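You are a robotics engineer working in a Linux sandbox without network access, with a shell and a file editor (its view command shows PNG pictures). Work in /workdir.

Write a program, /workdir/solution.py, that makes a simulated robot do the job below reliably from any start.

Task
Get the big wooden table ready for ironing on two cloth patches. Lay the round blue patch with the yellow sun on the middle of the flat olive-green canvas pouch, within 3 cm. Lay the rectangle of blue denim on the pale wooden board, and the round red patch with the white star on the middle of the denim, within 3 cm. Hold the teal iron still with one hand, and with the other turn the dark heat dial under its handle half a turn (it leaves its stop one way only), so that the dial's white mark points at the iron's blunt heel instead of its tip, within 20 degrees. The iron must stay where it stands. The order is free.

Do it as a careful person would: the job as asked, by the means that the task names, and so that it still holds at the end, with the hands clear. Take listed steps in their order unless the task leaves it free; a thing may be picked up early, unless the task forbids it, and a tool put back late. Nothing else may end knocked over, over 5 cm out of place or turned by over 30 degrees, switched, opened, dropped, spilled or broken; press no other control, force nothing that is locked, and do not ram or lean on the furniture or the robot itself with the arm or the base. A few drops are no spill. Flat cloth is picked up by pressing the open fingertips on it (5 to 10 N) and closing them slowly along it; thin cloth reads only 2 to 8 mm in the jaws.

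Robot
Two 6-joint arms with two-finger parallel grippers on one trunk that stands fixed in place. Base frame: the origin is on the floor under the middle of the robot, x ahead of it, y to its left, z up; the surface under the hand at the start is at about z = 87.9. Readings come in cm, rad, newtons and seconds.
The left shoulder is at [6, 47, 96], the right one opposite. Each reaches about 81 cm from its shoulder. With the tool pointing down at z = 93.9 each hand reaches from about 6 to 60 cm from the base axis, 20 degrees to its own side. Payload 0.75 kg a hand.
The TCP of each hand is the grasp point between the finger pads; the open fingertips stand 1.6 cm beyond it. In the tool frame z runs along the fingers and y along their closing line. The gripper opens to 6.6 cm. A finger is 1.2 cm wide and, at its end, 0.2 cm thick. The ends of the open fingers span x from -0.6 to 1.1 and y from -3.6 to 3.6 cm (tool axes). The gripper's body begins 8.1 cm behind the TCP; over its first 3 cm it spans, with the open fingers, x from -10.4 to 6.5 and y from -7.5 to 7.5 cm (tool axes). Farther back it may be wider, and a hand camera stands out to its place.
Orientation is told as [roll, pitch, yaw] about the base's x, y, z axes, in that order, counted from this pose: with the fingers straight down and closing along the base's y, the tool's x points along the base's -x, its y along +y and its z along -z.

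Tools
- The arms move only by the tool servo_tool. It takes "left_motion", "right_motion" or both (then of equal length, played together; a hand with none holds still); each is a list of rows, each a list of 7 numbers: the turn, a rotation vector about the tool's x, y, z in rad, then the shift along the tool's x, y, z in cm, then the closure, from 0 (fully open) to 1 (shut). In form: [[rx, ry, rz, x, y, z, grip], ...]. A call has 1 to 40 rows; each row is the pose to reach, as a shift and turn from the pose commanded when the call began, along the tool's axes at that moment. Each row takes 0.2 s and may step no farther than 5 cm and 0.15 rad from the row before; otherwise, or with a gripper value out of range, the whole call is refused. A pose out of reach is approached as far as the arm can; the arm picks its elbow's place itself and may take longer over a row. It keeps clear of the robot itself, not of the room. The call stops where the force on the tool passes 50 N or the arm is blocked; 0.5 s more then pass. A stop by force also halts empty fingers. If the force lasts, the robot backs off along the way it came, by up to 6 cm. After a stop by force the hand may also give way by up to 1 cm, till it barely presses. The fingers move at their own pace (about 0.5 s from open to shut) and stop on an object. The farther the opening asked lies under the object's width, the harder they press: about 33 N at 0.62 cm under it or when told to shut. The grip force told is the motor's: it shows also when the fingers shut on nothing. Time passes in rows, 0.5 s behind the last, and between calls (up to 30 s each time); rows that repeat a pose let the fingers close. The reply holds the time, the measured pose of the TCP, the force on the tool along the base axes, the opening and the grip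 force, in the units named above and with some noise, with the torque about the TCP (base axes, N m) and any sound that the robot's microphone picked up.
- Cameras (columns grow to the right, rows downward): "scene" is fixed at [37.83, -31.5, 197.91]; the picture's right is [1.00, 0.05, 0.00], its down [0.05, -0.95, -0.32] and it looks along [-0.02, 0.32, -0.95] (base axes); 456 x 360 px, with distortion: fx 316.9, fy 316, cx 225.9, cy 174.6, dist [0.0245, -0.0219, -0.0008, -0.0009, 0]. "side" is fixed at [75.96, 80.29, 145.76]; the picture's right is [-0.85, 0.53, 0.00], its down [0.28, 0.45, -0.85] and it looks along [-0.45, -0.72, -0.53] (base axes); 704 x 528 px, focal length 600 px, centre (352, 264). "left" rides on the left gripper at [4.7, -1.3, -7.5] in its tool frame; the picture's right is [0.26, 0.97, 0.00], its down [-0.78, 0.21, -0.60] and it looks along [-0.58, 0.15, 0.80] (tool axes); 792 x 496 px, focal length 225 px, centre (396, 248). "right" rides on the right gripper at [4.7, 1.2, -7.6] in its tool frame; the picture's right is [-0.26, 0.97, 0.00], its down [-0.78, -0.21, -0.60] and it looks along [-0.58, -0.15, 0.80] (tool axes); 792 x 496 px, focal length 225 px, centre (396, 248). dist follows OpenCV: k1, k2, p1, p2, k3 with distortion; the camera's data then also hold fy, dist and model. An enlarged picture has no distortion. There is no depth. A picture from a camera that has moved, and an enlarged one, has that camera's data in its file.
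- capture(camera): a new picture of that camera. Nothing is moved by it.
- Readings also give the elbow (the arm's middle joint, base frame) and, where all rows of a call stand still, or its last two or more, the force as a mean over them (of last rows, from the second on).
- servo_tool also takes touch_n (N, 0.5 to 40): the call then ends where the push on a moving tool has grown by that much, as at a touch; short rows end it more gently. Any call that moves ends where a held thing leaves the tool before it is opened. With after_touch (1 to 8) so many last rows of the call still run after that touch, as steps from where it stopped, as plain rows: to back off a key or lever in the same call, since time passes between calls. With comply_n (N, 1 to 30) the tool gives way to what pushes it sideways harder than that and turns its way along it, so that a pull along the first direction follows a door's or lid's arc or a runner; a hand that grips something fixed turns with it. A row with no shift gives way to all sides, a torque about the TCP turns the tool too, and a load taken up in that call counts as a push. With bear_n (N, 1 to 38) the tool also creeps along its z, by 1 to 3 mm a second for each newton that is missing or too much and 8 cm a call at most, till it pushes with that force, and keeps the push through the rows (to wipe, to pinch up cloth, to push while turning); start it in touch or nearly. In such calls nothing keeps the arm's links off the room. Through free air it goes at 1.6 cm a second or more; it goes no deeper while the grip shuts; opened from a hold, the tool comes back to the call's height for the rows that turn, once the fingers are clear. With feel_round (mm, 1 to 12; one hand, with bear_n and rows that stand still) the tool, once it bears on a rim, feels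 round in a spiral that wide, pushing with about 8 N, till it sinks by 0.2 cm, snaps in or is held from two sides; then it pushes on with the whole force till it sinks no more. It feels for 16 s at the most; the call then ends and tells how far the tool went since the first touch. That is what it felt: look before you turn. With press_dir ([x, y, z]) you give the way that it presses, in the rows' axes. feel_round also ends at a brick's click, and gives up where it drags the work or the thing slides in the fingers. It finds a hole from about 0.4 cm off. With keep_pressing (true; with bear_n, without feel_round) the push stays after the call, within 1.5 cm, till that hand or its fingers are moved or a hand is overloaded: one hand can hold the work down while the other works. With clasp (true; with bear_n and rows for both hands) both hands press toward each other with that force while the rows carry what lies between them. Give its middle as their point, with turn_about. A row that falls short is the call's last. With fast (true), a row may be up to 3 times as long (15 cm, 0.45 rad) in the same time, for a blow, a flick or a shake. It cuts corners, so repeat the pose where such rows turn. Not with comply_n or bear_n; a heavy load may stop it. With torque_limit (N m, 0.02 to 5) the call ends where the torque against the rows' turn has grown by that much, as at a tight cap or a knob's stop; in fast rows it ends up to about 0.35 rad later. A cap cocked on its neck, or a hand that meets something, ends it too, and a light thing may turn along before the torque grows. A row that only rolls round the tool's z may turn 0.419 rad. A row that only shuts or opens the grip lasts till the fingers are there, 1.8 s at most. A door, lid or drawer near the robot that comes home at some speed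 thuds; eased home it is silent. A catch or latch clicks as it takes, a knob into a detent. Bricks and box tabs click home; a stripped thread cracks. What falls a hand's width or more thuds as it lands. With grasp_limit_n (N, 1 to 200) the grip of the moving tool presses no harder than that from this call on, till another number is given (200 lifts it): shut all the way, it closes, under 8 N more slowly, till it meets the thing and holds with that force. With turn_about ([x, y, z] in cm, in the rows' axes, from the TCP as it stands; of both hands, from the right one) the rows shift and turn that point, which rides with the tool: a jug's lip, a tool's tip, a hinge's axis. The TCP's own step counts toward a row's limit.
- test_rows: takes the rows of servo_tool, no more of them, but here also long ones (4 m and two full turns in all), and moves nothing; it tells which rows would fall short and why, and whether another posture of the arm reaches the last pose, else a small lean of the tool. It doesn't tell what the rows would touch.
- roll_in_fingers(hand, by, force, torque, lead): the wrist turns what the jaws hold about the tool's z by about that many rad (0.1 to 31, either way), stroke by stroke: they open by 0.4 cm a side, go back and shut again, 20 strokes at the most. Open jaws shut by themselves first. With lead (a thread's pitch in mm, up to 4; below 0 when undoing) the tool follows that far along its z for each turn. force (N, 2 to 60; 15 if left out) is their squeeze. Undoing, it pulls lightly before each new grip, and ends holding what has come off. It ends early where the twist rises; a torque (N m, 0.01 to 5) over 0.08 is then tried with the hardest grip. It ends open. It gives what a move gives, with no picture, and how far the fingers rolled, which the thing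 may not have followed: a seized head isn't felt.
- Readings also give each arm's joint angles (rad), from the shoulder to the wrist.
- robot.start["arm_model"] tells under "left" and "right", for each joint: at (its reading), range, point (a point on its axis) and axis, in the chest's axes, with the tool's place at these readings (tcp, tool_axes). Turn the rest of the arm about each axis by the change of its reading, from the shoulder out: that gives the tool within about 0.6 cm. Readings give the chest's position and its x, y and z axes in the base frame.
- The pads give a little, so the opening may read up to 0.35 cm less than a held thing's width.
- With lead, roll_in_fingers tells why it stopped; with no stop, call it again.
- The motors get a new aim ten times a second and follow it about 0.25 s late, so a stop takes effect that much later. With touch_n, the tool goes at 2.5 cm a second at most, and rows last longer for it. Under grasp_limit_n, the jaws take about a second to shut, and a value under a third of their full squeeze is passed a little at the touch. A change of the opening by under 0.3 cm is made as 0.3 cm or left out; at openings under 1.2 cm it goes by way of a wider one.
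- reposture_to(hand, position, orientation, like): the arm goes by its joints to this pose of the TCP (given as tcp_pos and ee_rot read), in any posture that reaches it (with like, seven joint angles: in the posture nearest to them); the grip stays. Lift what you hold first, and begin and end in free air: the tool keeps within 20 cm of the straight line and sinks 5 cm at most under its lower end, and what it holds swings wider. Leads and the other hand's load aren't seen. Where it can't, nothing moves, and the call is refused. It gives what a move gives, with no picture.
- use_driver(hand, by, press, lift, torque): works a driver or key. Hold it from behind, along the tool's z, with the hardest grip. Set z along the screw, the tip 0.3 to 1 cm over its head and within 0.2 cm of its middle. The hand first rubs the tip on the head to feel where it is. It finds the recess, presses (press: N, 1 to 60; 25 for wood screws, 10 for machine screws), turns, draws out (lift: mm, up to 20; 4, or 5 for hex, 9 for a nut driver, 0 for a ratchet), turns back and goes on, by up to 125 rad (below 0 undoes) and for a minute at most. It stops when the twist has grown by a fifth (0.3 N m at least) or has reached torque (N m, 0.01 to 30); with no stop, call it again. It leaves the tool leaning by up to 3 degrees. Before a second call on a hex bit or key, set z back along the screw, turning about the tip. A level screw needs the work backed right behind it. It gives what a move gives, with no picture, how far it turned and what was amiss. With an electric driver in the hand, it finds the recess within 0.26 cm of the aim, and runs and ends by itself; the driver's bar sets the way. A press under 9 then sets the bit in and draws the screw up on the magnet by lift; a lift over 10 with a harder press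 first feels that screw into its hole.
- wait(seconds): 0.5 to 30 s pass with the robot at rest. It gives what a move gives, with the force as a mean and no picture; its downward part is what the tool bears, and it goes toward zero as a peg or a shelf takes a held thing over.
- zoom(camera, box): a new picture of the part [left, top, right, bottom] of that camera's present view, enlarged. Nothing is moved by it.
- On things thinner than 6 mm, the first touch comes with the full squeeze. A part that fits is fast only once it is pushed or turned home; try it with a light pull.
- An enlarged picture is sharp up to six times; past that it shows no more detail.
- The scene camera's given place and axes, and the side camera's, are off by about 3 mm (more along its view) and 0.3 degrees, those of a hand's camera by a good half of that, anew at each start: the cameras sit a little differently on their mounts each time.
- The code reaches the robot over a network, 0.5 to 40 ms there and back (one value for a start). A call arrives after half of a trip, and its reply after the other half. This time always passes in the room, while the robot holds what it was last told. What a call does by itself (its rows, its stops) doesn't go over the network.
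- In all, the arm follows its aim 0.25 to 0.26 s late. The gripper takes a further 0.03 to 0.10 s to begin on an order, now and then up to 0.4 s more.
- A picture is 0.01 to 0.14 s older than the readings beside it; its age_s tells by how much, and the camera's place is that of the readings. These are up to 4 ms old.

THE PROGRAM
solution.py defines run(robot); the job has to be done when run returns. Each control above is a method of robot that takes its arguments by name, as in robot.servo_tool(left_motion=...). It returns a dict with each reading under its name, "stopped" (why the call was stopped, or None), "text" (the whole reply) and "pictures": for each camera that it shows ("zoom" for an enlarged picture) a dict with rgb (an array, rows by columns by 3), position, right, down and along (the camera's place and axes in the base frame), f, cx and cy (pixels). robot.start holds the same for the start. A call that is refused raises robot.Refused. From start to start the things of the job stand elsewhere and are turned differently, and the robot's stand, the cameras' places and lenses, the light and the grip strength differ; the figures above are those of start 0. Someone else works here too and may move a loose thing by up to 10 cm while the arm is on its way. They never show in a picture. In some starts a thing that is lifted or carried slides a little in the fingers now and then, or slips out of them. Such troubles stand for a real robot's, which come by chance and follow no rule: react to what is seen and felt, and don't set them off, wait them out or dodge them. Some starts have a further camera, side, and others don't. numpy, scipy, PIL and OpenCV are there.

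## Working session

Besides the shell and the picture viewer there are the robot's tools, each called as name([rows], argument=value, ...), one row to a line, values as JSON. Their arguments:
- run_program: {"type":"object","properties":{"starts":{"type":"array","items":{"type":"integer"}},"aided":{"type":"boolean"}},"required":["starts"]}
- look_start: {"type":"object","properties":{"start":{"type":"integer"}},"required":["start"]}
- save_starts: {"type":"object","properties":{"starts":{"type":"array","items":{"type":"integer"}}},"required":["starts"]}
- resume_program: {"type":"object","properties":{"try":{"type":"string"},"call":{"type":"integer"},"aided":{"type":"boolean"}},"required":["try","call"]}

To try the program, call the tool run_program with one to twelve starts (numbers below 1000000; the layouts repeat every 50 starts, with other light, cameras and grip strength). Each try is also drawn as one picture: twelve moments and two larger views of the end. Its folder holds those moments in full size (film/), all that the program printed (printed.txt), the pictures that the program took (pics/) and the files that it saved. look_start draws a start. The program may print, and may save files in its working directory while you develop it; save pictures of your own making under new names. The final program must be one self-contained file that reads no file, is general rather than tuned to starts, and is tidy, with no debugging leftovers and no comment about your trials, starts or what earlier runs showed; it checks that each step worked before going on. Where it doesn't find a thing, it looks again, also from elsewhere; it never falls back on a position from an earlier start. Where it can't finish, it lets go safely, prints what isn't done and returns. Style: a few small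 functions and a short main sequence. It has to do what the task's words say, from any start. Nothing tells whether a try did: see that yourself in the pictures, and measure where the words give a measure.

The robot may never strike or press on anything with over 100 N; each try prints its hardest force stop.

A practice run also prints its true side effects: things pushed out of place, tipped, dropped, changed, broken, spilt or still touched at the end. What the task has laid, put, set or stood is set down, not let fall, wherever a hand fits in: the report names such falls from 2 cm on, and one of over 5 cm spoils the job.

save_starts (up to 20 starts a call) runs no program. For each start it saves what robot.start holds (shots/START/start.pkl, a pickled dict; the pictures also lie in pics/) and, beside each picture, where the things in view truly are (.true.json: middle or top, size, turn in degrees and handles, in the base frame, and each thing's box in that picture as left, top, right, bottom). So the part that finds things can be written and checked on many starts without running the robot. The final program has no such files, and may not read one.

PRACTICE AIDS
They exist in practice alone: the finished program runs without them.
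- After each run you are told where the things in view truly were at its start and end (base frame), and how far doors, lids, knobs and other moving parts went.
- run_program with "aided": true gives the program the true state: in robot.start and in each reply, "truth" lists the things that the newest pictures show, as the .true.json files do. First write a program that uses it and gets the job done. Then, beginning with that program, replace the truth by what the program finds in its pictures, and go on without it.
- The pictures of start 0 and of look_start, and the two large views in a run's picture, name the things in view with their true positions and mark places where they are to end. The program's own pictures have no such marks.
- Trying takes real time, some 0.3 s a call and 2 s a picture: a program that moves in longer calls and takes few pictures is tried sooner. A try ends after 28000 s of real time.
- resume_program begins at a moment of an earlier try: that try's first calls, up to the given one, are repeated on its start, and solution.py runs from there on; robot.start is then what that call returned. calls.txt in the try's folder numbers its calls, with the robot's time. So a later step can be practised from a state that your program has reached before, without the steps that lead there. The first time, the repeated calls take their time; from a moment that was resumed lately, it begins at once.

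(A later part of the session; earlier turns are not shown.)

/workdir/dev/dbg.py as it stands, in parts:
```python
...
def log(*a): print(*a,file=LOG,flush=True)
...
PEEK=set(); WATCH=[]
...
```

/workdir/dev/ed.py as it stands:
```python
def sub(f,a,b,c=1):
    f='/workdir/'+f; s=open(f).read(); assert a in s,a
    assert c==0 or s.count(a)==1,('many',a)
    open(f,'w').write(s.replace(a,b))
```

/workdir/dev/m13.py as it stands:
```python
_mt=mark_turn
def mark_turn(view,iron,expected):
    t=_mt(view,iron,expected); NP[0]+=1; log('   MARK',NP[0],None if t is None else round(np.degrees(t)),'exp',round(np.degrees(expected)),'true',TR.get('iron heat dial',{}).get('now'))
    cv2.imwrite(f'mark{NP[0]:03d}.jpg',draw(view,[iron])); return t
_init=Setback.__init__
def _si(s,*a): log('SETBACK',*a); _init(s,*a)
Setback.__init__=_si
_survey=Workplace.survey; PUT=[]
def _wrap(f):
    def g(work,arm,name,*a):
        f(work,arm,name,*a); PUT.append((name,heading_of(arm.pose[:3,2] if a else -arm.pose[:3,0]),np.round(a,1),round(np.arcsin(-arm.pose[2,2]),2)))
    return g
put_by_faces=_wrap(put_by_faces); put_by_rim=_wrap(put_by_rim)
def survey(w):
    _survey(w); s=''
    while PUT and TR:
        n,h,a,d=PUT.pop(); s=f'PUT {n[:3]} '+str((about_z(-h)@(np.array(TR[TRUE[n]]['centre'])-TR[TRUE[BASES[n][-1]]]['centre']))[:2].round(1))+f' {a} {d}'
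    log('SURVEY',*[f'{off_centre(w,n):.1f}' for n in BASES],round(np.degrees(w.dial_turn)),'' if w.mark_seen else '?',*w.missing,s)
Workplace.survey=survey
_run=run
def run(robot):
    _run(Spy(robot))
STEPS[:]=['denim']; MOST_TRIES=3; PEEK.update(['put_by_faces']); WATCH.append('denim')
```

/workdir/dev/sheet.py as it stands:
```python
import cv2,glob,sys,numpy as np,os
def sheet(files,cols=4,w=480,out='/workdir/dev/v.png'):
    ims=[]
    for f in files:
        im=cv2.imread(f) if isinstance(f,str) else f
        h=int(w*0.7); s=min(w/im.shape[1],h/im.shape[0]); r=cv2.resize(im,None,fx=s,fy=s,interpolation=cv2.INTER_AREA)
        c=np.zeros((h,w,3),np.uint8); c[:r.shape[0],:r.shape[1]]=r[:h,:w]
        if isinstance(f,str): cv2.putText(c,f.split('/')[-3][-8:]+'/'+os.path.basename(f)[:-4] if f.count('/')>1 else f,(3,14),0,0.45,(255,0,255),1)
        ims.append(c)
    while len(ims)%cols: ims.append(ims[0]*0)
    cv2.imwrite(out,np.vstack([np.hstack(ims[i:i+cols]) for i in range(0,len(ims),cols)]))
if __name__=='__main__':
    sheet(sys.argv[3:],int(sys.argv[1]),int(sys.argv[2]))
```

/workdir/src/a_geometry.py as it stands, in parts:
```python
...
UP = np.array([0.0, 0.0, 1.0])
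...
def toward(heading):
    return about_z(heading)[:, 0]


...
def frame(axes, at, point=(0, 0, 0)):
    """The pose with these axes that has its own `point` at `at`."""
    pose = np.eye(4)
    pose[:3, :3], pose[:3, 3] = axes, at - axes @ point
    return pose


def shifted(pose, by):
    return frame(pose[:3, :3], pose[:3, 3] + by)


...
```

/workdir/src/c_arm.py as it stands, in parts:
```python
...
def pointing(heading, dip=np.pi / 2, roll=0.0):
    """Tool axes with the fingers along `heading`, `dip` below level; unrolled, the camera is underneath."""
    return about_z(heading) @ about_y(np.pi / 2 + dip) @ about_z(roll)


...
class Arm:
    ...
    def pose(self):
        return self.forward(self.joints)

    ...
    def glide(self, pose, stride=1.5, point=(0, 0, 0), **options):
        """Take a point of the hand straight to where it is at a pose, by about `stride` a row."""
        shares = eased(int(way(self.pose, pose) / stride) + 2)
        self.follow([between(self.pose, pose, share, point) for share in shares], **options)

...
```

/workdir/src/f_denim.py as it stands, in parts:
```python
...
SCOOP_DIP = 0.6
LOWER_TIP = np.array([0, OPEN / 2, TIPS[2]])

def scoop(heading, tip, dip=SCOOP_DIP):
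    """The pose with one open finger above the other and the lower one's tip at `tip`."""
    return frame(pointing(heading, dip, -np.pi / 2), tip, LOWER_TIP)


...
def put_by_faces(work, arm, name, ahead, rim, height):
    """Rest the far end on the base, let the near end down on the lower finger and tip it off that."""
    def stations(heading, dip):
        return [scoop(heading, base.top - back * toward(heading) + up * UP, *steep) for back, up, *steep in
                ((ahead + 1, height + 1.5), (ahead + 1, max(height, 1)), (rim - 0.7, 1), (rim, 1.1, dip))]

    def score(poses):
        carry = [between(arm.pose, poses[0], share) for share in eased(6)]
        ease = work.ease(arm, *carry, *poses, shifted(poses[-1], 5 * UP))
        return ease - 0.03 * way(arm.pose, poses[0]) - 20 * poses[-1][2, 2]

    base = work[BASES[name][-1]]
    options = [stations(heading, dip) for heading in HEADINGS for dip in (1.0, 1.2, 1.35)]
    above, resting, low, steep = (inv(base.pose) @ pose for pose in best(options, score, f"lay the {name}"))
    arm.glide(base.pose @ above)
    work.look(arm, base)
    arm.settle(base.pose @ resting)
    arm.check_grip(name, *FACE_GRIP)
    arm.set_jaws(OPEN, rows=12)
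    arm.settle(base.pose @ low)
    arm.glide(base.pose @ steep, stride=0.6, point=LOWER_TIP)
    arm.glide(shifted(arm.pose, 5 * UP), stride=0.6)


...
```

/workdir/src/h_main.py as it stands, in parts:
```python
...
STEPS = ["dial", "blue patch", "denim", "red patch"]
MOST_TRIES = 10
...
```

run_program(starts=[7,10,4,8], aided=true)

```text
start 7: the program ran to its end; ended at 136 s after 85 calls; force stops 0; side effects: none; picture: runs/049_start7/film.png
truly, at the start (base frame, cm): iron-on patch middle [38.2, 34.4, 88.4], turned 110.0 degrees; stiff canvas pouch middle [55.4, 36.1, 89.3], turned -94.0 degrees; stiffened denim cuff middle [34.4, -29.4, 88.4], turned -85.0 degrees; sanded sign board middle [51.0, -21.8, 89.3], turned -94.0 degrees; sew-on patch middle [38.0, -10.3, 88.4], turned -78.0 degrees; iron middle [44.7, 13.5, 95.9], turned -15.0 degrees; iron heat dial middle [46.1, 13.1, 96.2], turned to 0.0 degrees (shut 0.0, open 270.0); thread cone middle [64.8, -51.9, 94.0], turned -145.0 degrees; yarn core middle [63.4, -44.7, 90.8], turned -94.0 degrees; yarn core middle [63.8, -38.8, 90.8], turned -94.0 degrees; yarn core middle [64.3, -32.8, 90.8], turned -94.0 degrees
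truly, at the end (base frame, cm): iron-on patch middle [38.2, 34.4, 88.4], turned 110.0 degrees; stiff canvas pouch middle [55.4, 36.1, 89.3], turned -94.0 degrees; stiffened denim cuff middle [50.1, -23.3, 90.4], turned -40.0 degrees; sanded sign board middle [51.1, -21.7, 89.3], turned -94.0 degrees; sew-on patch middle [38.0, -10.3, 88.4], turned -78.0 degrees; iron middle [44.7, 13.5, 95.9], turned -15.0 degrees; iron heat dial middle [46.1, 13.1, 96.2], turned to 0.0 degrees (shut 0.0, open 270.0)
truly, parts that move: iron heat dial turns from 0 (shut) to 270 (open) degrees: 0 at the start, 0 to 0 on the way, 0 at the end
The table is ready for ironing.

start 10: the program ran to its end; ended at 134 s after 81 calls; force stops 0; side effects: none; picture: runs/049_start10/film.png
truly, at the start (base frame, cm): iron-on patch middle [40.7, 34.1, 88.9], turned -121.0 degrees; stiff canvas pouch middle [57.4, 33.7, 89.7], turned -105.0 degrees; stiffened denim cuff middle [34.4, -28.1, 88.9], turned 176.0 degrees; sanded sign board middle [50.4, -27.2, 89.7], turned -96.0 degrees; sew-on patch middle [37.8, -15.0, 88.9], turned 7.0 degrees; iron middle [41.1, 4.1, 96.3], turned 82.0 degrees; iron heat dial middle [41.4, 5.6, 96.6], turned to 0.0 degrees (shut 0.0, open 270.0); yarn core middle [61.9, -50.7, 91.2], turned -96.0 degrees; yarn core middle [62.6, -44.7, 91.2], turned -96.0 degrees; thread cone middle [63.1, -57.8, 94.5], turned -147.0 degrees; yarn core middle [63.3, -38.7, 91.2], turned -96.0 degrees
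truly, at the end (base frame, cm): iron-on patch middle [40.7, 34.1, 88.9], turned -121.0 degrees; stiff canvas pouch middle [57.4, 33.7, 89.7], turned -105.0 degrees; stiffened denim cuff middle [49.0, -28.2, 90.9], turned -124.0 degrees; sanded sign board middle [50.4, -27.2, 89.7], turned -96.0 degrees; sew-on patch middle [37.8, -15.0, 88.9], turned 7.0 degrees; iron middle [41.1, 4.1, 96.3], turned 82.0 degrees; iron heat dial middle [41.4, 5.6, 96.6], turned to 0.0 degrees (shut 0.0, open 270.0)
truly, parts that move: iron heat dial turns from 0 (shut) to 270 (open) degrees: 0 at the start, 0 to 0 on the way, 0 at the end
The table is ready for ironing.

start 4: the program ran to its end; ended at 155 s after 87 calls; force stops 0; side effects: none; picture: runs/049_start4/film.png
truly, at the start (base frame, cm): iron-on patch middle [32.1, 26.5, 88.3], turned -29.0 degrees; stiff canvas pouch middle [46.0, 29.7, 89.1], turned -88.0 degrees; stiffened denim cuff middle [30.7, -35.9, 88.3], turned -142.0 degrees; sanded sign board middle [46.3, -25.1, 89.1], turned -89.0 degrees; sew-on patch middle [35.0, -4.7, 88.3], turned 177.0 degrees; iron middle [35.1, 9.3, 95.7], turned 172.0 degrees; iron heat dial middle [33.6, 9.5, 96.0], turned to 0.0 degrees (shut 0.0, open 270.0); yarn core middle [60.8, -46.7, 90.6], turned -89.0 degrees; yarn core middle [60.6, -40.8, 90.6], turned -89.0 degrees; thread cone middle [62.9, -53.7, 93.9], turned -139.0 degrees; yarn core middle [60.5, -34.8, 90.6], turned -89.0 degrees; thread cone middle [60.5, 11.3, 93.9], turned 115.0 degrees
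truly, at the end (base frame, cm): iron-on patch middle [32.1, 26.5, 88.3], turned -29.0 degrees; stiff canvas pouch middle [46.0, 29.7, 89.1], turned -88.0 degrees; stiffened denim cuff middle [46.3, -25.2, 90.3], turned -111.0 degrees; sanded sign board middle [46.2, -25.2, 89.1], turned -89.0 degrees; sew-on patch middle [35.0, -4.7, 88.3], turned 177.0 degrees; iron middle [35.1, 9.3, 95.7], turned 172.0 degrees; iron heat dial middle [33.6, 9.5, 96.0], turned to 0.0 degrees (shut 0.0, open 270.0); leather label middle [54.4, 58.1, 88.3], turned -89.0 degrees; badge blank with artwork middle [54.0, 79.6, 88.9], turned -89.0 degrees; leather label middle [54.6, 49.6, 88.3], turned -88.0 degrees
truly, parts that move: iron heat dial turns from 0 (shut) to 270 (open) degrees: 0 at the start, 0 to 0 on the way, 0 at the end
The table is ready for ironing.

start 8: the program ran to its end; ended at 109 s after 63 calls; force stops 0; side effects: none; picture: runs/049_start8/film.png
truly, at the start (base frame, cm): iron-on patch middle [36.6, 39.6, 87.9], turned 145.0 degrees; stiff canvas pouch middle [48.8, 40.5, 88.8], turned 94.0 degrees; stiffened denim cuff middle [40.2, -31.2, 87.9], turned 122.0 degrees; sanded sign board middle [54.9, -14.9, 88.8], turned -86.0 degrees; sew-on patch middle [40.6, -18.3, 87.9], turned 95.0 degrees; iron middle [42.3, 9.1, 95.4], turned 8.0 degrees; iron heat dial middle [43.8, 9.3, 95.7], turned to 0.0 degrees (shut 0.0, open 270.0)
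truly, at the end (base frame, cm): iron-on patch middle [36.6, 39.6, 87.9], turned 145.0 degrees; stiff canvas pouch middle [48.8, 40.5, 88.8], turned 94.0 degrees; stiffened denim cuff middle [54.1, -16.8, 89.9], turned 140.0 degrees; sanded sign board middle [54.9, -14.9, 88.8], turned -86.0 degrees; sew-on patch middle [40.6, -18.3, 87.9], turned 95.0 degrees; iron middle [42.3, 9.1, 95.4], turned 8.0 degrees; iron heat dial middle [43.8, 9.3, 95.7], turned to 0.0 degrees (shut 0.0, open 270.0)
truly, parts that move: iron heat dial turns from 0 (shut) to 270 (open) degrees: 0 at the start, 0 to 0 on the way, 0 at the end
The table is ready for ironing.
```

```bash
cd /workdir && dev/sm 049; for s in 7 10; do W=150 dev/lg 049_start$s | sed -n '/touch_down/,/lift_off/p' | cut -d'|' -f1; done
```

```text
== 049_start10
4 16.5 16.1 13.6 0 ? 
74 16.5 1.7 17.5 0 ? PUT den [-1.4 -0.9] [4.  6.6 3.8] 1.35
== 049_start4
4 14.3 19.0 31.6 0 ? 
56 14.3 2.7 25.3 0 ? PUT den [-0.8 -2.6] [4.3 6.8 3.9] 1.35
80 14.3 0.1 23.4 0 ? 
== 049_start7
4 17.3 18.4 19.5 0 ? 
78 17.3 1.9 17.8 0 ? PUT den [-1.1 -1.6] [4.  6.6 3.8] 1.36
== 049_start8
4 12.1 21.8 12.8 0 ? 
56 12.1 2.0 13.5 0 ? PUT den [-0.8 -1.9] [4.2 6.8 3.9] 1.36
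21 41.1 r touch_down 10 [ 0. -0. 0. 0.8] [34.99,-29.69,90.18] gap 1.47 0.0 
 look 9 [-0. -0. 0.] [ 0.1 -0.3 -0.1] denim m1.00 s0.65 at [ 34.3 -29.9] 5 d0.1 true [34.4,-29.4,88.4] yaw -85.0 
23 43.3 r glide 5 [-1.2 2.2 -0. 0.8] [33.49,-29.67,90.19] gap 1.35 0.0  err [ 1. -0.3 0.1] [-15 9 -14 -15 -12 -3]
 look 10 [-0.1 0. -0. ] [ 0. 0.2 -0.2] denim m1.00 s0.60 at [ 34.3 -29.9] 5 d1.4 true [34.4,-29.4,88.4] yaw -85.0 
25 45.1 r glide 3 [ 0.5 -1.3 -0.4 0.8] [33.47,-29.59,90.19] gap 1.59 3.2  err [-1. 0.2 -0. ] [ 18 -14 20 6 7 4]
26 46.6 r lift_off 5 [ 0.1 -0.4 -6.9 0.8] [34.19,-29.14,95.43] gap 1.48 0.0  err [ 0.3 0.1 -0.8] [ -4 26 -1 3 -12 0]
36 65.0 r touch_down 10 [0.2 0. 1.2 0.2] [40.17,-27.05,89.91] gap 5.38 0.1 
 look 14 [-0. 0. -0.1] [-0.2 -0.3 0. ] denim m1.00 s0.44 at [ 34.3 -29.9] 5 d0.1 true [34.4,-29.4,88.4] yaw -85.0 
38 67.9 r glide 5 [2.4 0.4 0. 0.2] [38.63,-27.88,89.91] gap 5.4 0.3  err [ 0.7 0.2 -0. ] [ -4 11 -15 0 -12 11]
 look 15 [0. 0. 0.] [-0. -0.2 -0. ] denim m1.00 s0.45 at [ 33.1 -30.4] 4 d0.5 true [33.3,-29.9,88.4] yaw -86.0 
40 70.6 r glide 5 [ 2.5 0.2 -0. 0.2] [36.38,-28.96,89.91] gap 5.4 0.2  err [-0. -0. -0.] [ 0 0 0 -1 0 0]
 look 16 [0. 0. 0.] [ 0. -0.1 0. ] denim m1.00 s0.44 at [ 30.9 -31.3] 1 d0.2 true [31.0,-30.9,88.4] yaw -89.0 
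42 72.6 r glide 2 [ 0.4 -0.2 0. 0.2] [36.09,-29.12,89.92] gap 5.4 0.4  err [-0. 0.1 -0. ] [ 2 0 2 1 -6 0]
 look 17 [0. 0. 0.1] [-0.1 -0. -0.1] denim m1.00 s0.44 at [ 30.7 -31.4] 1 d0.1 true [30.8,-31.0,88.4] yaw -89.0 
44 74.8 r glide 3 [-1.4 -0.1 -0.4 0.2] [36.02,-29.16,89.91] gap 5.37 0.2  err [-1. -0.4 -0. ] [ 2 -14 20 1 22 -27]
45 76.4 r lift_off 5 [-0.3 -0.2 -7.1 0.2] [36.94,-28.84,95.74] gap 5.38 0.0  err [ 0.5 0. -0.1] [ -3 7 -2 -6 -18 12]
22 42.2 r touch_down 10 [ 0. -0. 0. 0.8] [34.99,-27.86,90.62] gap 1.49 0.1 
 look 9 [ 0. -0. 0.1] [-0. -0.2 0.2] denim m1.00 s0.66 at [ 34.7 -28.2] 87 d0.1 true [34.5,-28.1,88.9] yaw 176.0 
24 44.3 r glide 5 [-0.4 2.5 -0.1 0.8] [33.57,-27.74,90.66] gap 1.3 0.1  err [ 1.1 -0.4 0.1] [-16 7 -11 -23 -15 2]
 look 10 [-0. -0. -0.] [ 0. 0.1 -0.1] denim m0.99 s0.66 at [ 34.6 -28.3] 86 d1.4 true [34.4,-28.1,88.9] yaw 176.0 
26 46.1 r glide 3 [-0. -1.4 -0.4 0.8] [33.58,-27.71,90.63] gap 1.58 2.1  err [-1. 0.2 0. ] [ 11 -16 21 18 1 -6]
27 47.6 r lift_off 5 [-0.3 -0.6 -7.1 0.8] [33.89,-27.33,96.37] gap 1.49 0.0  err [-0.1 0.2 -0.4] [ 5 13 -2 0 0 1]
35 65.7 r touch_down 10 [0. 0. 0. 0.3] [40.05,-28.51,90.29] gap 4.7 0.3 
 look 14 [ 0. 0.1 -0. ] [-0.1 0. 0.1] denim m1.00 s0.46 at [ 34.7 -28.1] 87 d0.1 true [34.4,-28.1,88.9] yaw 176.0 
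37 68.6 r glide 5 [ 2.6 0.2 -0. 0.3] [38.5,-28.53,90.37] gap 4.68 0.1  err [ 0.9 -0.3 0. ] [-13 11 -17 -12 -5 -1]
 look 15 [-0. -0. 0.] [ 0.1 -0.1 -0. ] denim m1.00 s0.48 at [ 33.7 -28. ] 87 d0.6 true [33.4,-28.0,88.9] yaw 176.0 
39 71.6 r glide 5 [ 2.5 0.1 -0.1 0.3] [36.03,-28.2,90.33] gap 4.68 0.0  err [0.1 0. 0.1] [ 0 0 -1 -1 -1 12]
 look 16 [-0.1 -0. -0.1] [ 0.1 -0.1 0.1] denim m1.00 s0.48 at [ 31.2 -27.8] 86 d0.1 true [31.0,-27.8,88.9] yaw 176.0 
41 74.5 r glide 3 [-1.4 0.1 -0.4 0.3] [35.91,-28.06,90.32] gap 4.75 1.5  err [-1.1 0.2 -0. ] [ 15 -15 22 13 7 -3]
42 76.1 r lift_off 5 [-0.5 0.4 -7.1 0.3] [36.47,-27.91,96.25] gap 4.7 0.0  err [ 0.2 -0. -0.2] [ -5 7 -4 5 0 -12]
```

```bash
cd /workdir && for s in 4 8 7; do W=130 dev/lg 049_start$s | sed -n '/look.*board/,/SURVEY/p' | cut -d'|' -f1 | sed -e 's/gap.*//' | paste -s -d' ' | sed -E 's/ ([0-9]+ [0-9.]+ r)/\n\1/g' | sed -E 's/err[^t]*//'; done; python3 dev/sheet.py 4 450 $(ls runs/049_start4/peek*.jpg | head -8)
```

```text
 look 17 [-0. -0. -0.] [-0. 0. -0.] board m0.98 s0.15 at [ 46.3 -24.9] 91 d0.1 true [46.3,-25.1,89.1] yaw -89.0 
45 82.0 r glide 3 [0.6 1.5 1.1 1. ] [41.97,-26.05,97.16]   true [46.0,-25.7,94.2] yaw -121.0 tilt 35  
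47 86.0 r set_jaws 12 [-0. 0. 0. 0.] [41.97,-26.0,97.13]   true [45.3,-25.7,92.7] yaw -125.0 tilt 20 
49 87.6 r glide 5 [0. 2.8 0.8 0. ] [41.15,-26.12,94.4]   true [44.9,-25.8,91.2] yaw -126.0 tilt 9  
51 93.0 r glide 24 [-0.3 -0.2 2. 0. ] [42.49,-26.01,92.95]   true [45.6,-25.8,91.6] yaw -126.0 tilt 14  
53 95.6 r glide 10 [ 0.1 -1.3 -6.2 0. ] [42.55,-26.1,97.69]   true [45.5,-25.8,93.5] yaw -121.0 tilt 28  
 look 15 [-0. -0.2 -0.3] [-0.5 0.3 0.1] board m0.98 s0.20 at [ 55.1 -14.8] 95 d0.1 true [54.9,-14.9,88.8] yaw -86.0 
43 79.4 r glide 3 [-0.2 1.8 0.5 1. ] [49.54,-13.19,97.38]   true [55.1,-14.8,93.9] yaw 123.0 tilt 34  
45 82.6 r set_jaws 12 [-0. 0. 0. 0.] [49.47,-13.1,97.17]   true [54.5,-14.7,92.3] yaw 128.0 tilt 20 
47 84.0 r glide 4 [-0.2 2.8 0.7 0. ] [48.69,-13.11,94.68]   true [54.0,-14.7,91.0] yaw 129.0 tilt 11  
49 85.0 r glide 2 [-0. 0.2 0.1 0. ] [48.64,-12.95,94.44]   true [54.0,-14.6,90.9] yaw 127.0 tilt 8  
51 90.4 r glide 24 [ 1.2 -0.4 2.6 0. ] [50.72,-13.95,92.84]   true [54.0,-14.7,91.3] yaw 128.0 tilt 13  
53 93.0 r glide 10 [ 0.3 -1.8 -7.1 0. ] [50.87,-14.03,97.75]   true [53.9,-14.8,93.3] yaw 125.0 tilt 29  
 look 21 [ 0.2 -0.3 0.3] [-0.8 -0.2 0.2] board m0.97 s0.16 at [ 51.1 -22.2] 86 d0.1 true [51.0,-21.8,89.3] yaw -94.0 
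63 107.2 r glide 3 [-0.1 1.8 0.9 1. ] [47.36,-21.98,97.62]   true [51.4,-21.9,94.3] yaw -55.0 tilt 34  
65 110.4 r set_jaws 12 [ 0. -0. -0. 0.] [47.36,-22.06,97.27]   true [50.8,-22.0,92.6] yaw -51.0 tilt 18 
67 111.8 r glide 4 [-0.5 2.5 0.6 0. ] [46.6,-21.75,95.04]   true [50.5,-21.8,91.4] yaw -50.0 tilt 10  
69 112.7 r glide 2 [ 0. -0.3 -0.4 0. ] [46.39,-21.88,94.6]   true [50.4,-21.9,91.1] yaw -50.0 tilt 6  
71 113.7 r glide 2 [-0.1 -1.3 -0.4 0. ] [46.42,-21.82,94.89]   true [50.4,-21.9,91.3] yaw -51.0 tilt 7  
73 119.1 r glide 24 [0.4 2. 2.8 0. ] [47.68,-22.13,93.24]   true [50.8,-22.0,91.8] yaw -51.0 tilt 12  
75 121.7 r glide 10 [ 0.4 -1.3 -6.6 0. ] [47.8,-22.3,98.17]   true [50.6,-22.1,93.8] yaw -53.0 tilt 29  
```

View /workdir/dev/v.png

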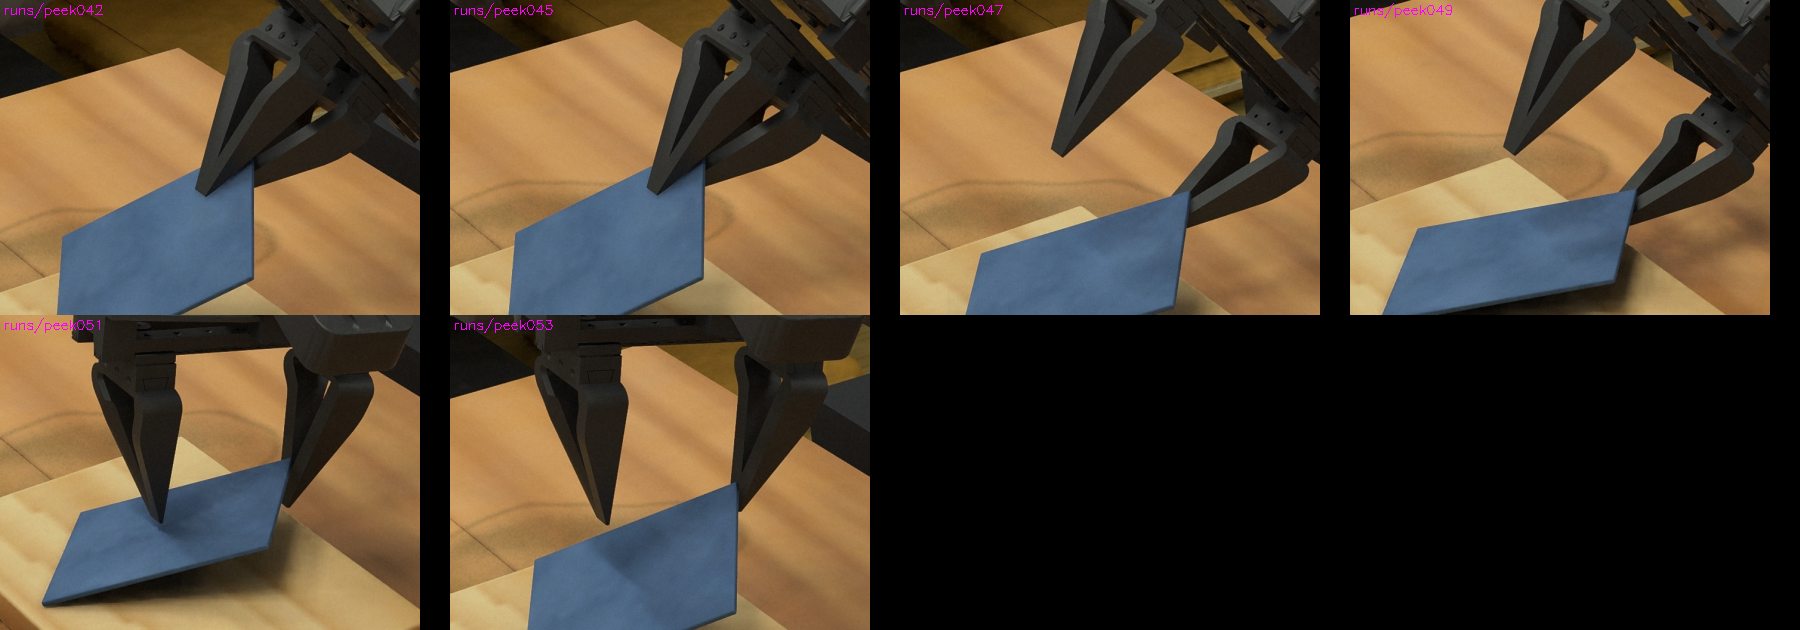

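```bash
cd /workdir && cat > /tmp/e.py <<'EOF'
import sys,re; sys.path.insert(0,'/workdir/dev')
from ed import sub
sub('src/f_denim.py','''def scoop(heading, tip, dip=SCOOP_DIP):
    """The pose with one open finger above the other and the lower one's tip at `tip`."""
    return frame(pointing(heading, dip, -np.pi / 2), tip, LOWER_TIP)''','''def scoop(heading, tip, dip=SCOOP_DIP, twist=0.0):
    """The pose with one open finger above the other and the lower one's tip at `tip`."""
    return frame(pointing(heading, dip, twist - np.pi / 2), tip, LOWER_TIP)''')
sub('src/f_denim.py','''on the lower finger and tip it off that."""''','''on the lower finger, and twist that out from under it."""''')
sub('src/f_denim.py','''(rim, 1.1, dip))]''','''(rim + 0.3, 1.1, dip, 1.35))]''')
sub('src/f_denim.py','''(1.0, 1.2, 1.35)''','''(0.9, 1.05, 1.2)''')
sub('src/f_denim.py','''    arm.glide(shifted(arm.pose, 5 * UP), stride=0.6)
''','''    arm.glide(shifted(arm.pose, -5 * arm.pose[:3, 2]), stride=0.6)
''')
sub('dev/m13.py',"STEPS[:]=['denim']; MOST_TRIES=3; PEEK.update(['put_by_faces']); WATCH.append('denim')","del STEPS[:2]; MOST_TRIES=3; PEEK.update(['put_by_faces']); _p=put_by_faces\ndef put_by_faces(w,a,n,*x): WATCH[:]=[n]; _p(w,a,n,*x)")
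EOF
python3 /tmp/e.py; dev/mk m13; cat > dev/pt.py <<'EOF'
import re,sys,glob
for r in sorted(glob.glob(f'/workdir/runs/{sys.argv[1]}*')):
    print(r[14:]); o=[]
    for l in open(r+'/log.txt'):
        m=re.match(r' +true \[(.*)\] yaw \S+ tilt (\d+)',l)
        if m: o.append(m[1].replace(' ','')+'/'+m[2])
        if 'PUT' in l: print('  ',*o[1:],l[l.index('PUT'):-1]); o=[]
EOF
```

```text
1364 solution.py
```

run_program(starts=[7,4,6,2], aided=true)

```text
start 7: the program ran to its end; ended at 239 s after 138 calls; force stops 0; side effects: none; picture: runs/050_start7/film.png
truly, at the start (base frame, cm): iron-on patch middle [38.2, 34.4, 88.4], turned 110.0 degrees; stiff canvas pouch middle [55.4, 36.1, 89.3], turned -94.0 degrees; stiffened denim cuff middle [34.4, -29.4, 88.4], turned -85.0 degrees; sanded sign board middle [51.0, -21.8, 89.3], turned -94.0 degrees; sew-on patch middle [38.0, -10.3, 88.4], turned -78.0 degrees; iron middle [44.7, 13.5, 95.9], turned -15.0 degrees; iron heat dial middle [46.1, 13.1, 96.2], turned to 0.0 degrees (shut 0.0, open 270.0); thread cone middle [64.8, -51.9, 94.0], turned -145.0 degrees; yarn core middle [63.4, -44.7, 90.8], turned -94.0 degrees; yarn core middle [63.8, -38.8, 90.8], turned -94.0 degrees; yarn core middle [64.3, -32.8, 90.8], turned -94.0 degrees
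truly, at the end (base frame, cm): iron-on patch middle [38.2, 34.4, 88.4], turned 110.0 degrees; stiff canvas pouch middle [55.4, 36.1, 89.3], turned -94.0 degrees; stiffened denim cuff middle [50.5, -22.4, 90.4], turned -49.0 degrees; sanded sign board middle [51.1, -21.7, 89.3], turned -94.0 degrees; sew-on patch middle [50.3, -22.6, 90.7], turned -122.0 degrees; iron middle [44.7, 13.5, 95.9], turned -15.0 degrees; iron heat dial middle [46.1, 13.1, 96.2], turned to 0.0 degrees (shut 0.0, open 270.0)
truly, parts that move: iron heat dial turns from 0 (shut) to 270 (open) degrees: 0 at the start, 0 to 0 on the way, 0 at the end
The table is ready for ironing.

start 4: the program ran to its end; ended at 242 s after 143 calls; force stops 0; side effects: none; picture: runs/050_start4/film.png
truly, at the start (base frame, cm): iron-on patch middle [32.1, 26.5, 88.3], turned -29.0 degrees; stiff canvas pouch middle [46.0, 29.7, 89.1], turned -88.0 degrees; stiffened denim cuff middle [30.7, -35.9, 88.3], turned -142.0 degrees; sanded sign board middle [46.3, -25.1, 89.1], turned -89.0 degrees; sew-on patch middle [35.0, -4.7, 88.3], turned 177.0 degrees; iron middle [35.1, 9.3, 95.7], turned 172.0 degrees; iron heat dial middle [33.6, 9.5, 96.0], turned to 0.0 degrees (shut 0.0, open 270.0); yarn core middle [60.8, -46.7, 90.6], turned -89.0 degrees; yarn core middle [60.6, -40.8, 90.6], turned -89.0 degrees; thread cone middle [62.9, -53.7, 93.9], turned -139.0 degrees; yarn core middle [60.5, -34.8, 90.6], turned -89.0 degrees; thread cone middle [60.5, 11.3, 93.9], turned 115.0 degrees
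truly, at the end (base frame, cm): iron-on patch middle [32.1, 26.5, 88.3], turned -29.0 degrees; stiff canvas pouch middle [46.0, 29.7, 89.1], turned -88.0 degrees; stiffened denim cuff middle [45.6, -26.1, 90.3], turned -122.0 degrees; sanded sign board middle [46.3, -25.1, 89.1], turned -89.0 degrees; sew-on patch middle [45.5, -26.3, 90.6], turned 121.0 degrees; iron middle [35.1, 9.3, 95.7], turned 172.0 degrees; iron heat dial middle [33.6, 9.5, 96.0], turned to 0.0 degrees (shut 0.0, open 270.0); leather label middle [54.4, 58.1, 88.3], turned -89.0 degrees; badge blank with artwork middle [54.0, 79.6, 88.9], turned -89.0 degrees; leather label middle [54.6, 49.6, 88.3], turned -88.0 degrees
truly, parts that move: iron heat dial turns from 0 (shut) to 270 (open) degrees: 0 at the start, 0 to 0 on the way, 0 at the end
The table is ready for ironing.

start 6: the program ran to its end; ended at 218 s after 128 calls; force stops 0; side effects: none; picture: runs/050_start6/film.png
truly, at the start (base frame, cm): iron-on patch middle [32.3, 44.1, 88.2], turned -157.0 degrees; stiff canvas pouch middle [44.4, 55.4, 89.1], turned 110.0 degrees; stiffened denim cuff middle [39.5, -23.1, 88.2], turned -92.0 degrees; sanded sign board middle [53.5, -16.1, 89.1], turned -86.0 degrees; sew-on patch middle [38.0, -7.2, 88.2], turned 66.0 degrees; iron middle [44.9, 14.2, 95.6], turned -110.0 degrees; iron heat dial middle [44.4, 12.8, 96.0], turned to 0.0 degrees (shut 0.0, open 270.0)
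truly, at the end (base frame, cm): iron-on patch middle [32.3, 44.1, 88.2], turned -157.0 degrees; stiff canvas pouch middle [44.4, 55.4, 89.1], turned 110.0 degrees; stiffened denim cuff middle [52.8, -15.9, 90.2], turned -88.0 degrees; sanded sign board middle [53.5, -16.1, 89.1], turned -86.0 degrees; sew-on patch middle [52.1, -15.9, 90.5], turned 52.0 degrees; iron middle [44.9, 14.2, 95.6], turned -110.0 degrees; iron heat dial middle [44.4, 12.8, 96.0], turned to 0.0 degrees (shut 0.0, open 270.0); leather label middle [57.4, 67.5, 88.2], turned -86.0 degrees
truly, parts that move: iron heat dial turns from 0 (shut) to 270 (open) degrees: 0 at the start, 0 to 0 on the way, 0 at the end
The table is ready for ironing.

start 2: the program ran to its end; ended at 222 s after 127 calls; force stops 0; side effects: none; picture: runs/050_start2/film.png
truly, at the start (base frame, cm): iron-on patch middle [41.6, 31.9, 88.1], turned -103.0 degrees; stiff canvas pouch middle [55.0, 37.0, 89.0], turned 83.0 degrees; stiffened denim cuff middle [41.0, -28.5, 88.1], turned -21.0 degrees; sanded sign board middle [54.2, -22.7, 89.0], turned -90.0 degrees; sew-on patch middle [36.0, -6.6, 88.1], turned -68.0 degrees; iron middle [43.4, 16.9, 95.5], turned 177.0 degrees; iron heat dial middle [41.9, 16.9, 95.9], turned to 0.0 degrees (shut 0.0, open 270.0)
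truly, at the end (base frame, cm): iron-on patch middle [41.6, 31.9, 88.1], turned -103.0 degrees; stiff canvas pouch middle [55.0, 37.0, 89.0], turned 83.0 degrees; stiffened denim cuff middle [54.4, -22.9, 90.1], turned 0.0 degrees; sanded sign board middle [54.2, -22.7, 89.0], turned -90.0 degrees; sew-on patch middle [54.7, -23.0, 90.4], turned -106.0 degrees; iron middle [43.4, 16.9, 95.5], turned 177.0 degrees; iron heat dial middle [41.9, 16.9, 95.9], turned to 0.0 degrees (shut 0.0, open 270.0)
truly, parts that move: iron heat dial turns from 0 (shut) to 270 (open) degrees: 0 at the start, 0 to 0 on the way, 0 at the end; yarn winder crank turns from 0 (shut) to 360 (open) degrees: 0 at the start, 0 to 0 on the way, 0 at the end
The table is ready for ironing.
```

```bash
cd /workdir && python3 dev/pt.py 050
```

```text
050_start2
   54.8,-22.7,93.2/34 54.1,-22.8,91.1/14 54.0,-22.7,91.1/13 53.9,-22.7,91.0/13 53.8,-22.8,90.9/11 54.3,-22.9,90.1/0 54.3,-22.9,90.1/0 54.3,-22.9,90.1/0 PUT den [ 0.1 -0.2] [2.  4.3 1.3] 1.21
   55.1,-23.2,93.1/44 54.6,-22.8,91.3/15 54.3,-22.9,91.2/13 54.4,-22.7,91.2/12 54.7,-23.0,90.4/0 54.7,-23.0,90.4/0 54.7,-23.0,90.4/0 PUT red [0.3 0.1] [1.4 3.6 0.4] 1.21
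050_start4
   46.0,-25.7,94.5/34 45.3,-25.6,92.7/21 44.9,-25.7,91.3/10 44.8,-25.6,91.1/9 44.8,-25.7,91.1/8 45.6,-26.0,91.3/10 45.7,-26.0,91.2/9 45.6,-26.1,90.3/0 PUT den [-0.7 -1. ] [4.3 6.8 3.9] 1.21
   46.0,-26.4,93.1/38 45.4,-25.8,91.4/14 45.2,-25.8,91.1/9 45.3,-25.8,91.5/15 45.3,-25.7,91.4/13 45.5,-26.2,91.2/11 45.5,-26.3,90.6/0 45.5,-26.3,90.6/0 PUT red [ 0.1 -0.2] [1.8 3.6 0.6] 1.2
050_start6
   53.2,-15.8,93.9/34 53.0,-15.8,93.7/34 52.3,-15.8,91.9/17 52.0,-15.8,91.3/11 51.9,-15.8,91.1/10 52.8,-15.9,90.2/0 52.8,-15.9,90.2/0 52.8,-15.9,90.2/0 PUT den [-0.7  0.2] [3.  5.5 2.4] 1.21
   53.1,-16.0,93.5/35 53.0,-15.9,93.6/35 52.0,-15.7,91.5/17 51.9,-15.7,91.6/17 52.1,-15.9,90.5/0 52.1,-15.9,90.5/0 52.1,-15.9,90.5/0 PUT red [-0.7 -0.2] [1.5 3.6 0.4] 1.2
050_start7
   51.4,-22.1,94.3/34 51.4,-22.1,94.2/33 50.6,-22.0,92.4/20 50.5,-22.1,91.2/8 50.1,-21.9,91.2/6 50.2,-21.9,91.1/6 50.4,-22.3,90.9/7 50.5,-22.4,90.4/0 50.5,-22.4,90.4/0 PUT den [-0.6 -0.7] [4.2 6.7 3.8] 1.21
   50.7,-23.0,93.2/39 50.2,-22.4,91.6/14 50.2,-22.4,91.5/12 50.3,-22.6,90.7/0 50.3,-22.6,90.7/0 50.3,-22.6,90.7/0 PUT red [-0.  -0.3] [1.8 3.6 0.6] 1.2
```

```bash
cd /workdir && python3 - <<'EOF'
import sys,re; sys.path.insert(0,'/workdir/dev')
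from ed import sub
sub('src/f_denim.py','''    def stations(heading, dip):
        return [scoop(heading, base.top - back * toward(heading) + up * UP, *steep) for back, up, *steep in
                ((ahead + 1, height + 1.5), (ahead + 1, max(height, 1)), (rim - 0.7, 1), (rim + 0.3, 1.1, dip, 1.35))]
''','''    def stations(heading, dip):
        tips = ((ahead + 0.6, height + 1.5), (ahead + 0.6, max(height, 1)), (rim - 1.1, 1), (rim, 1.1, dip, 1.35))
        return [scoop(heading, base.top - back * toward(heading) + up * UP, *steep) for back, up, *steep in tips]
''')
EOF
dev/mk m6
```

```text
1362 solution.py
```

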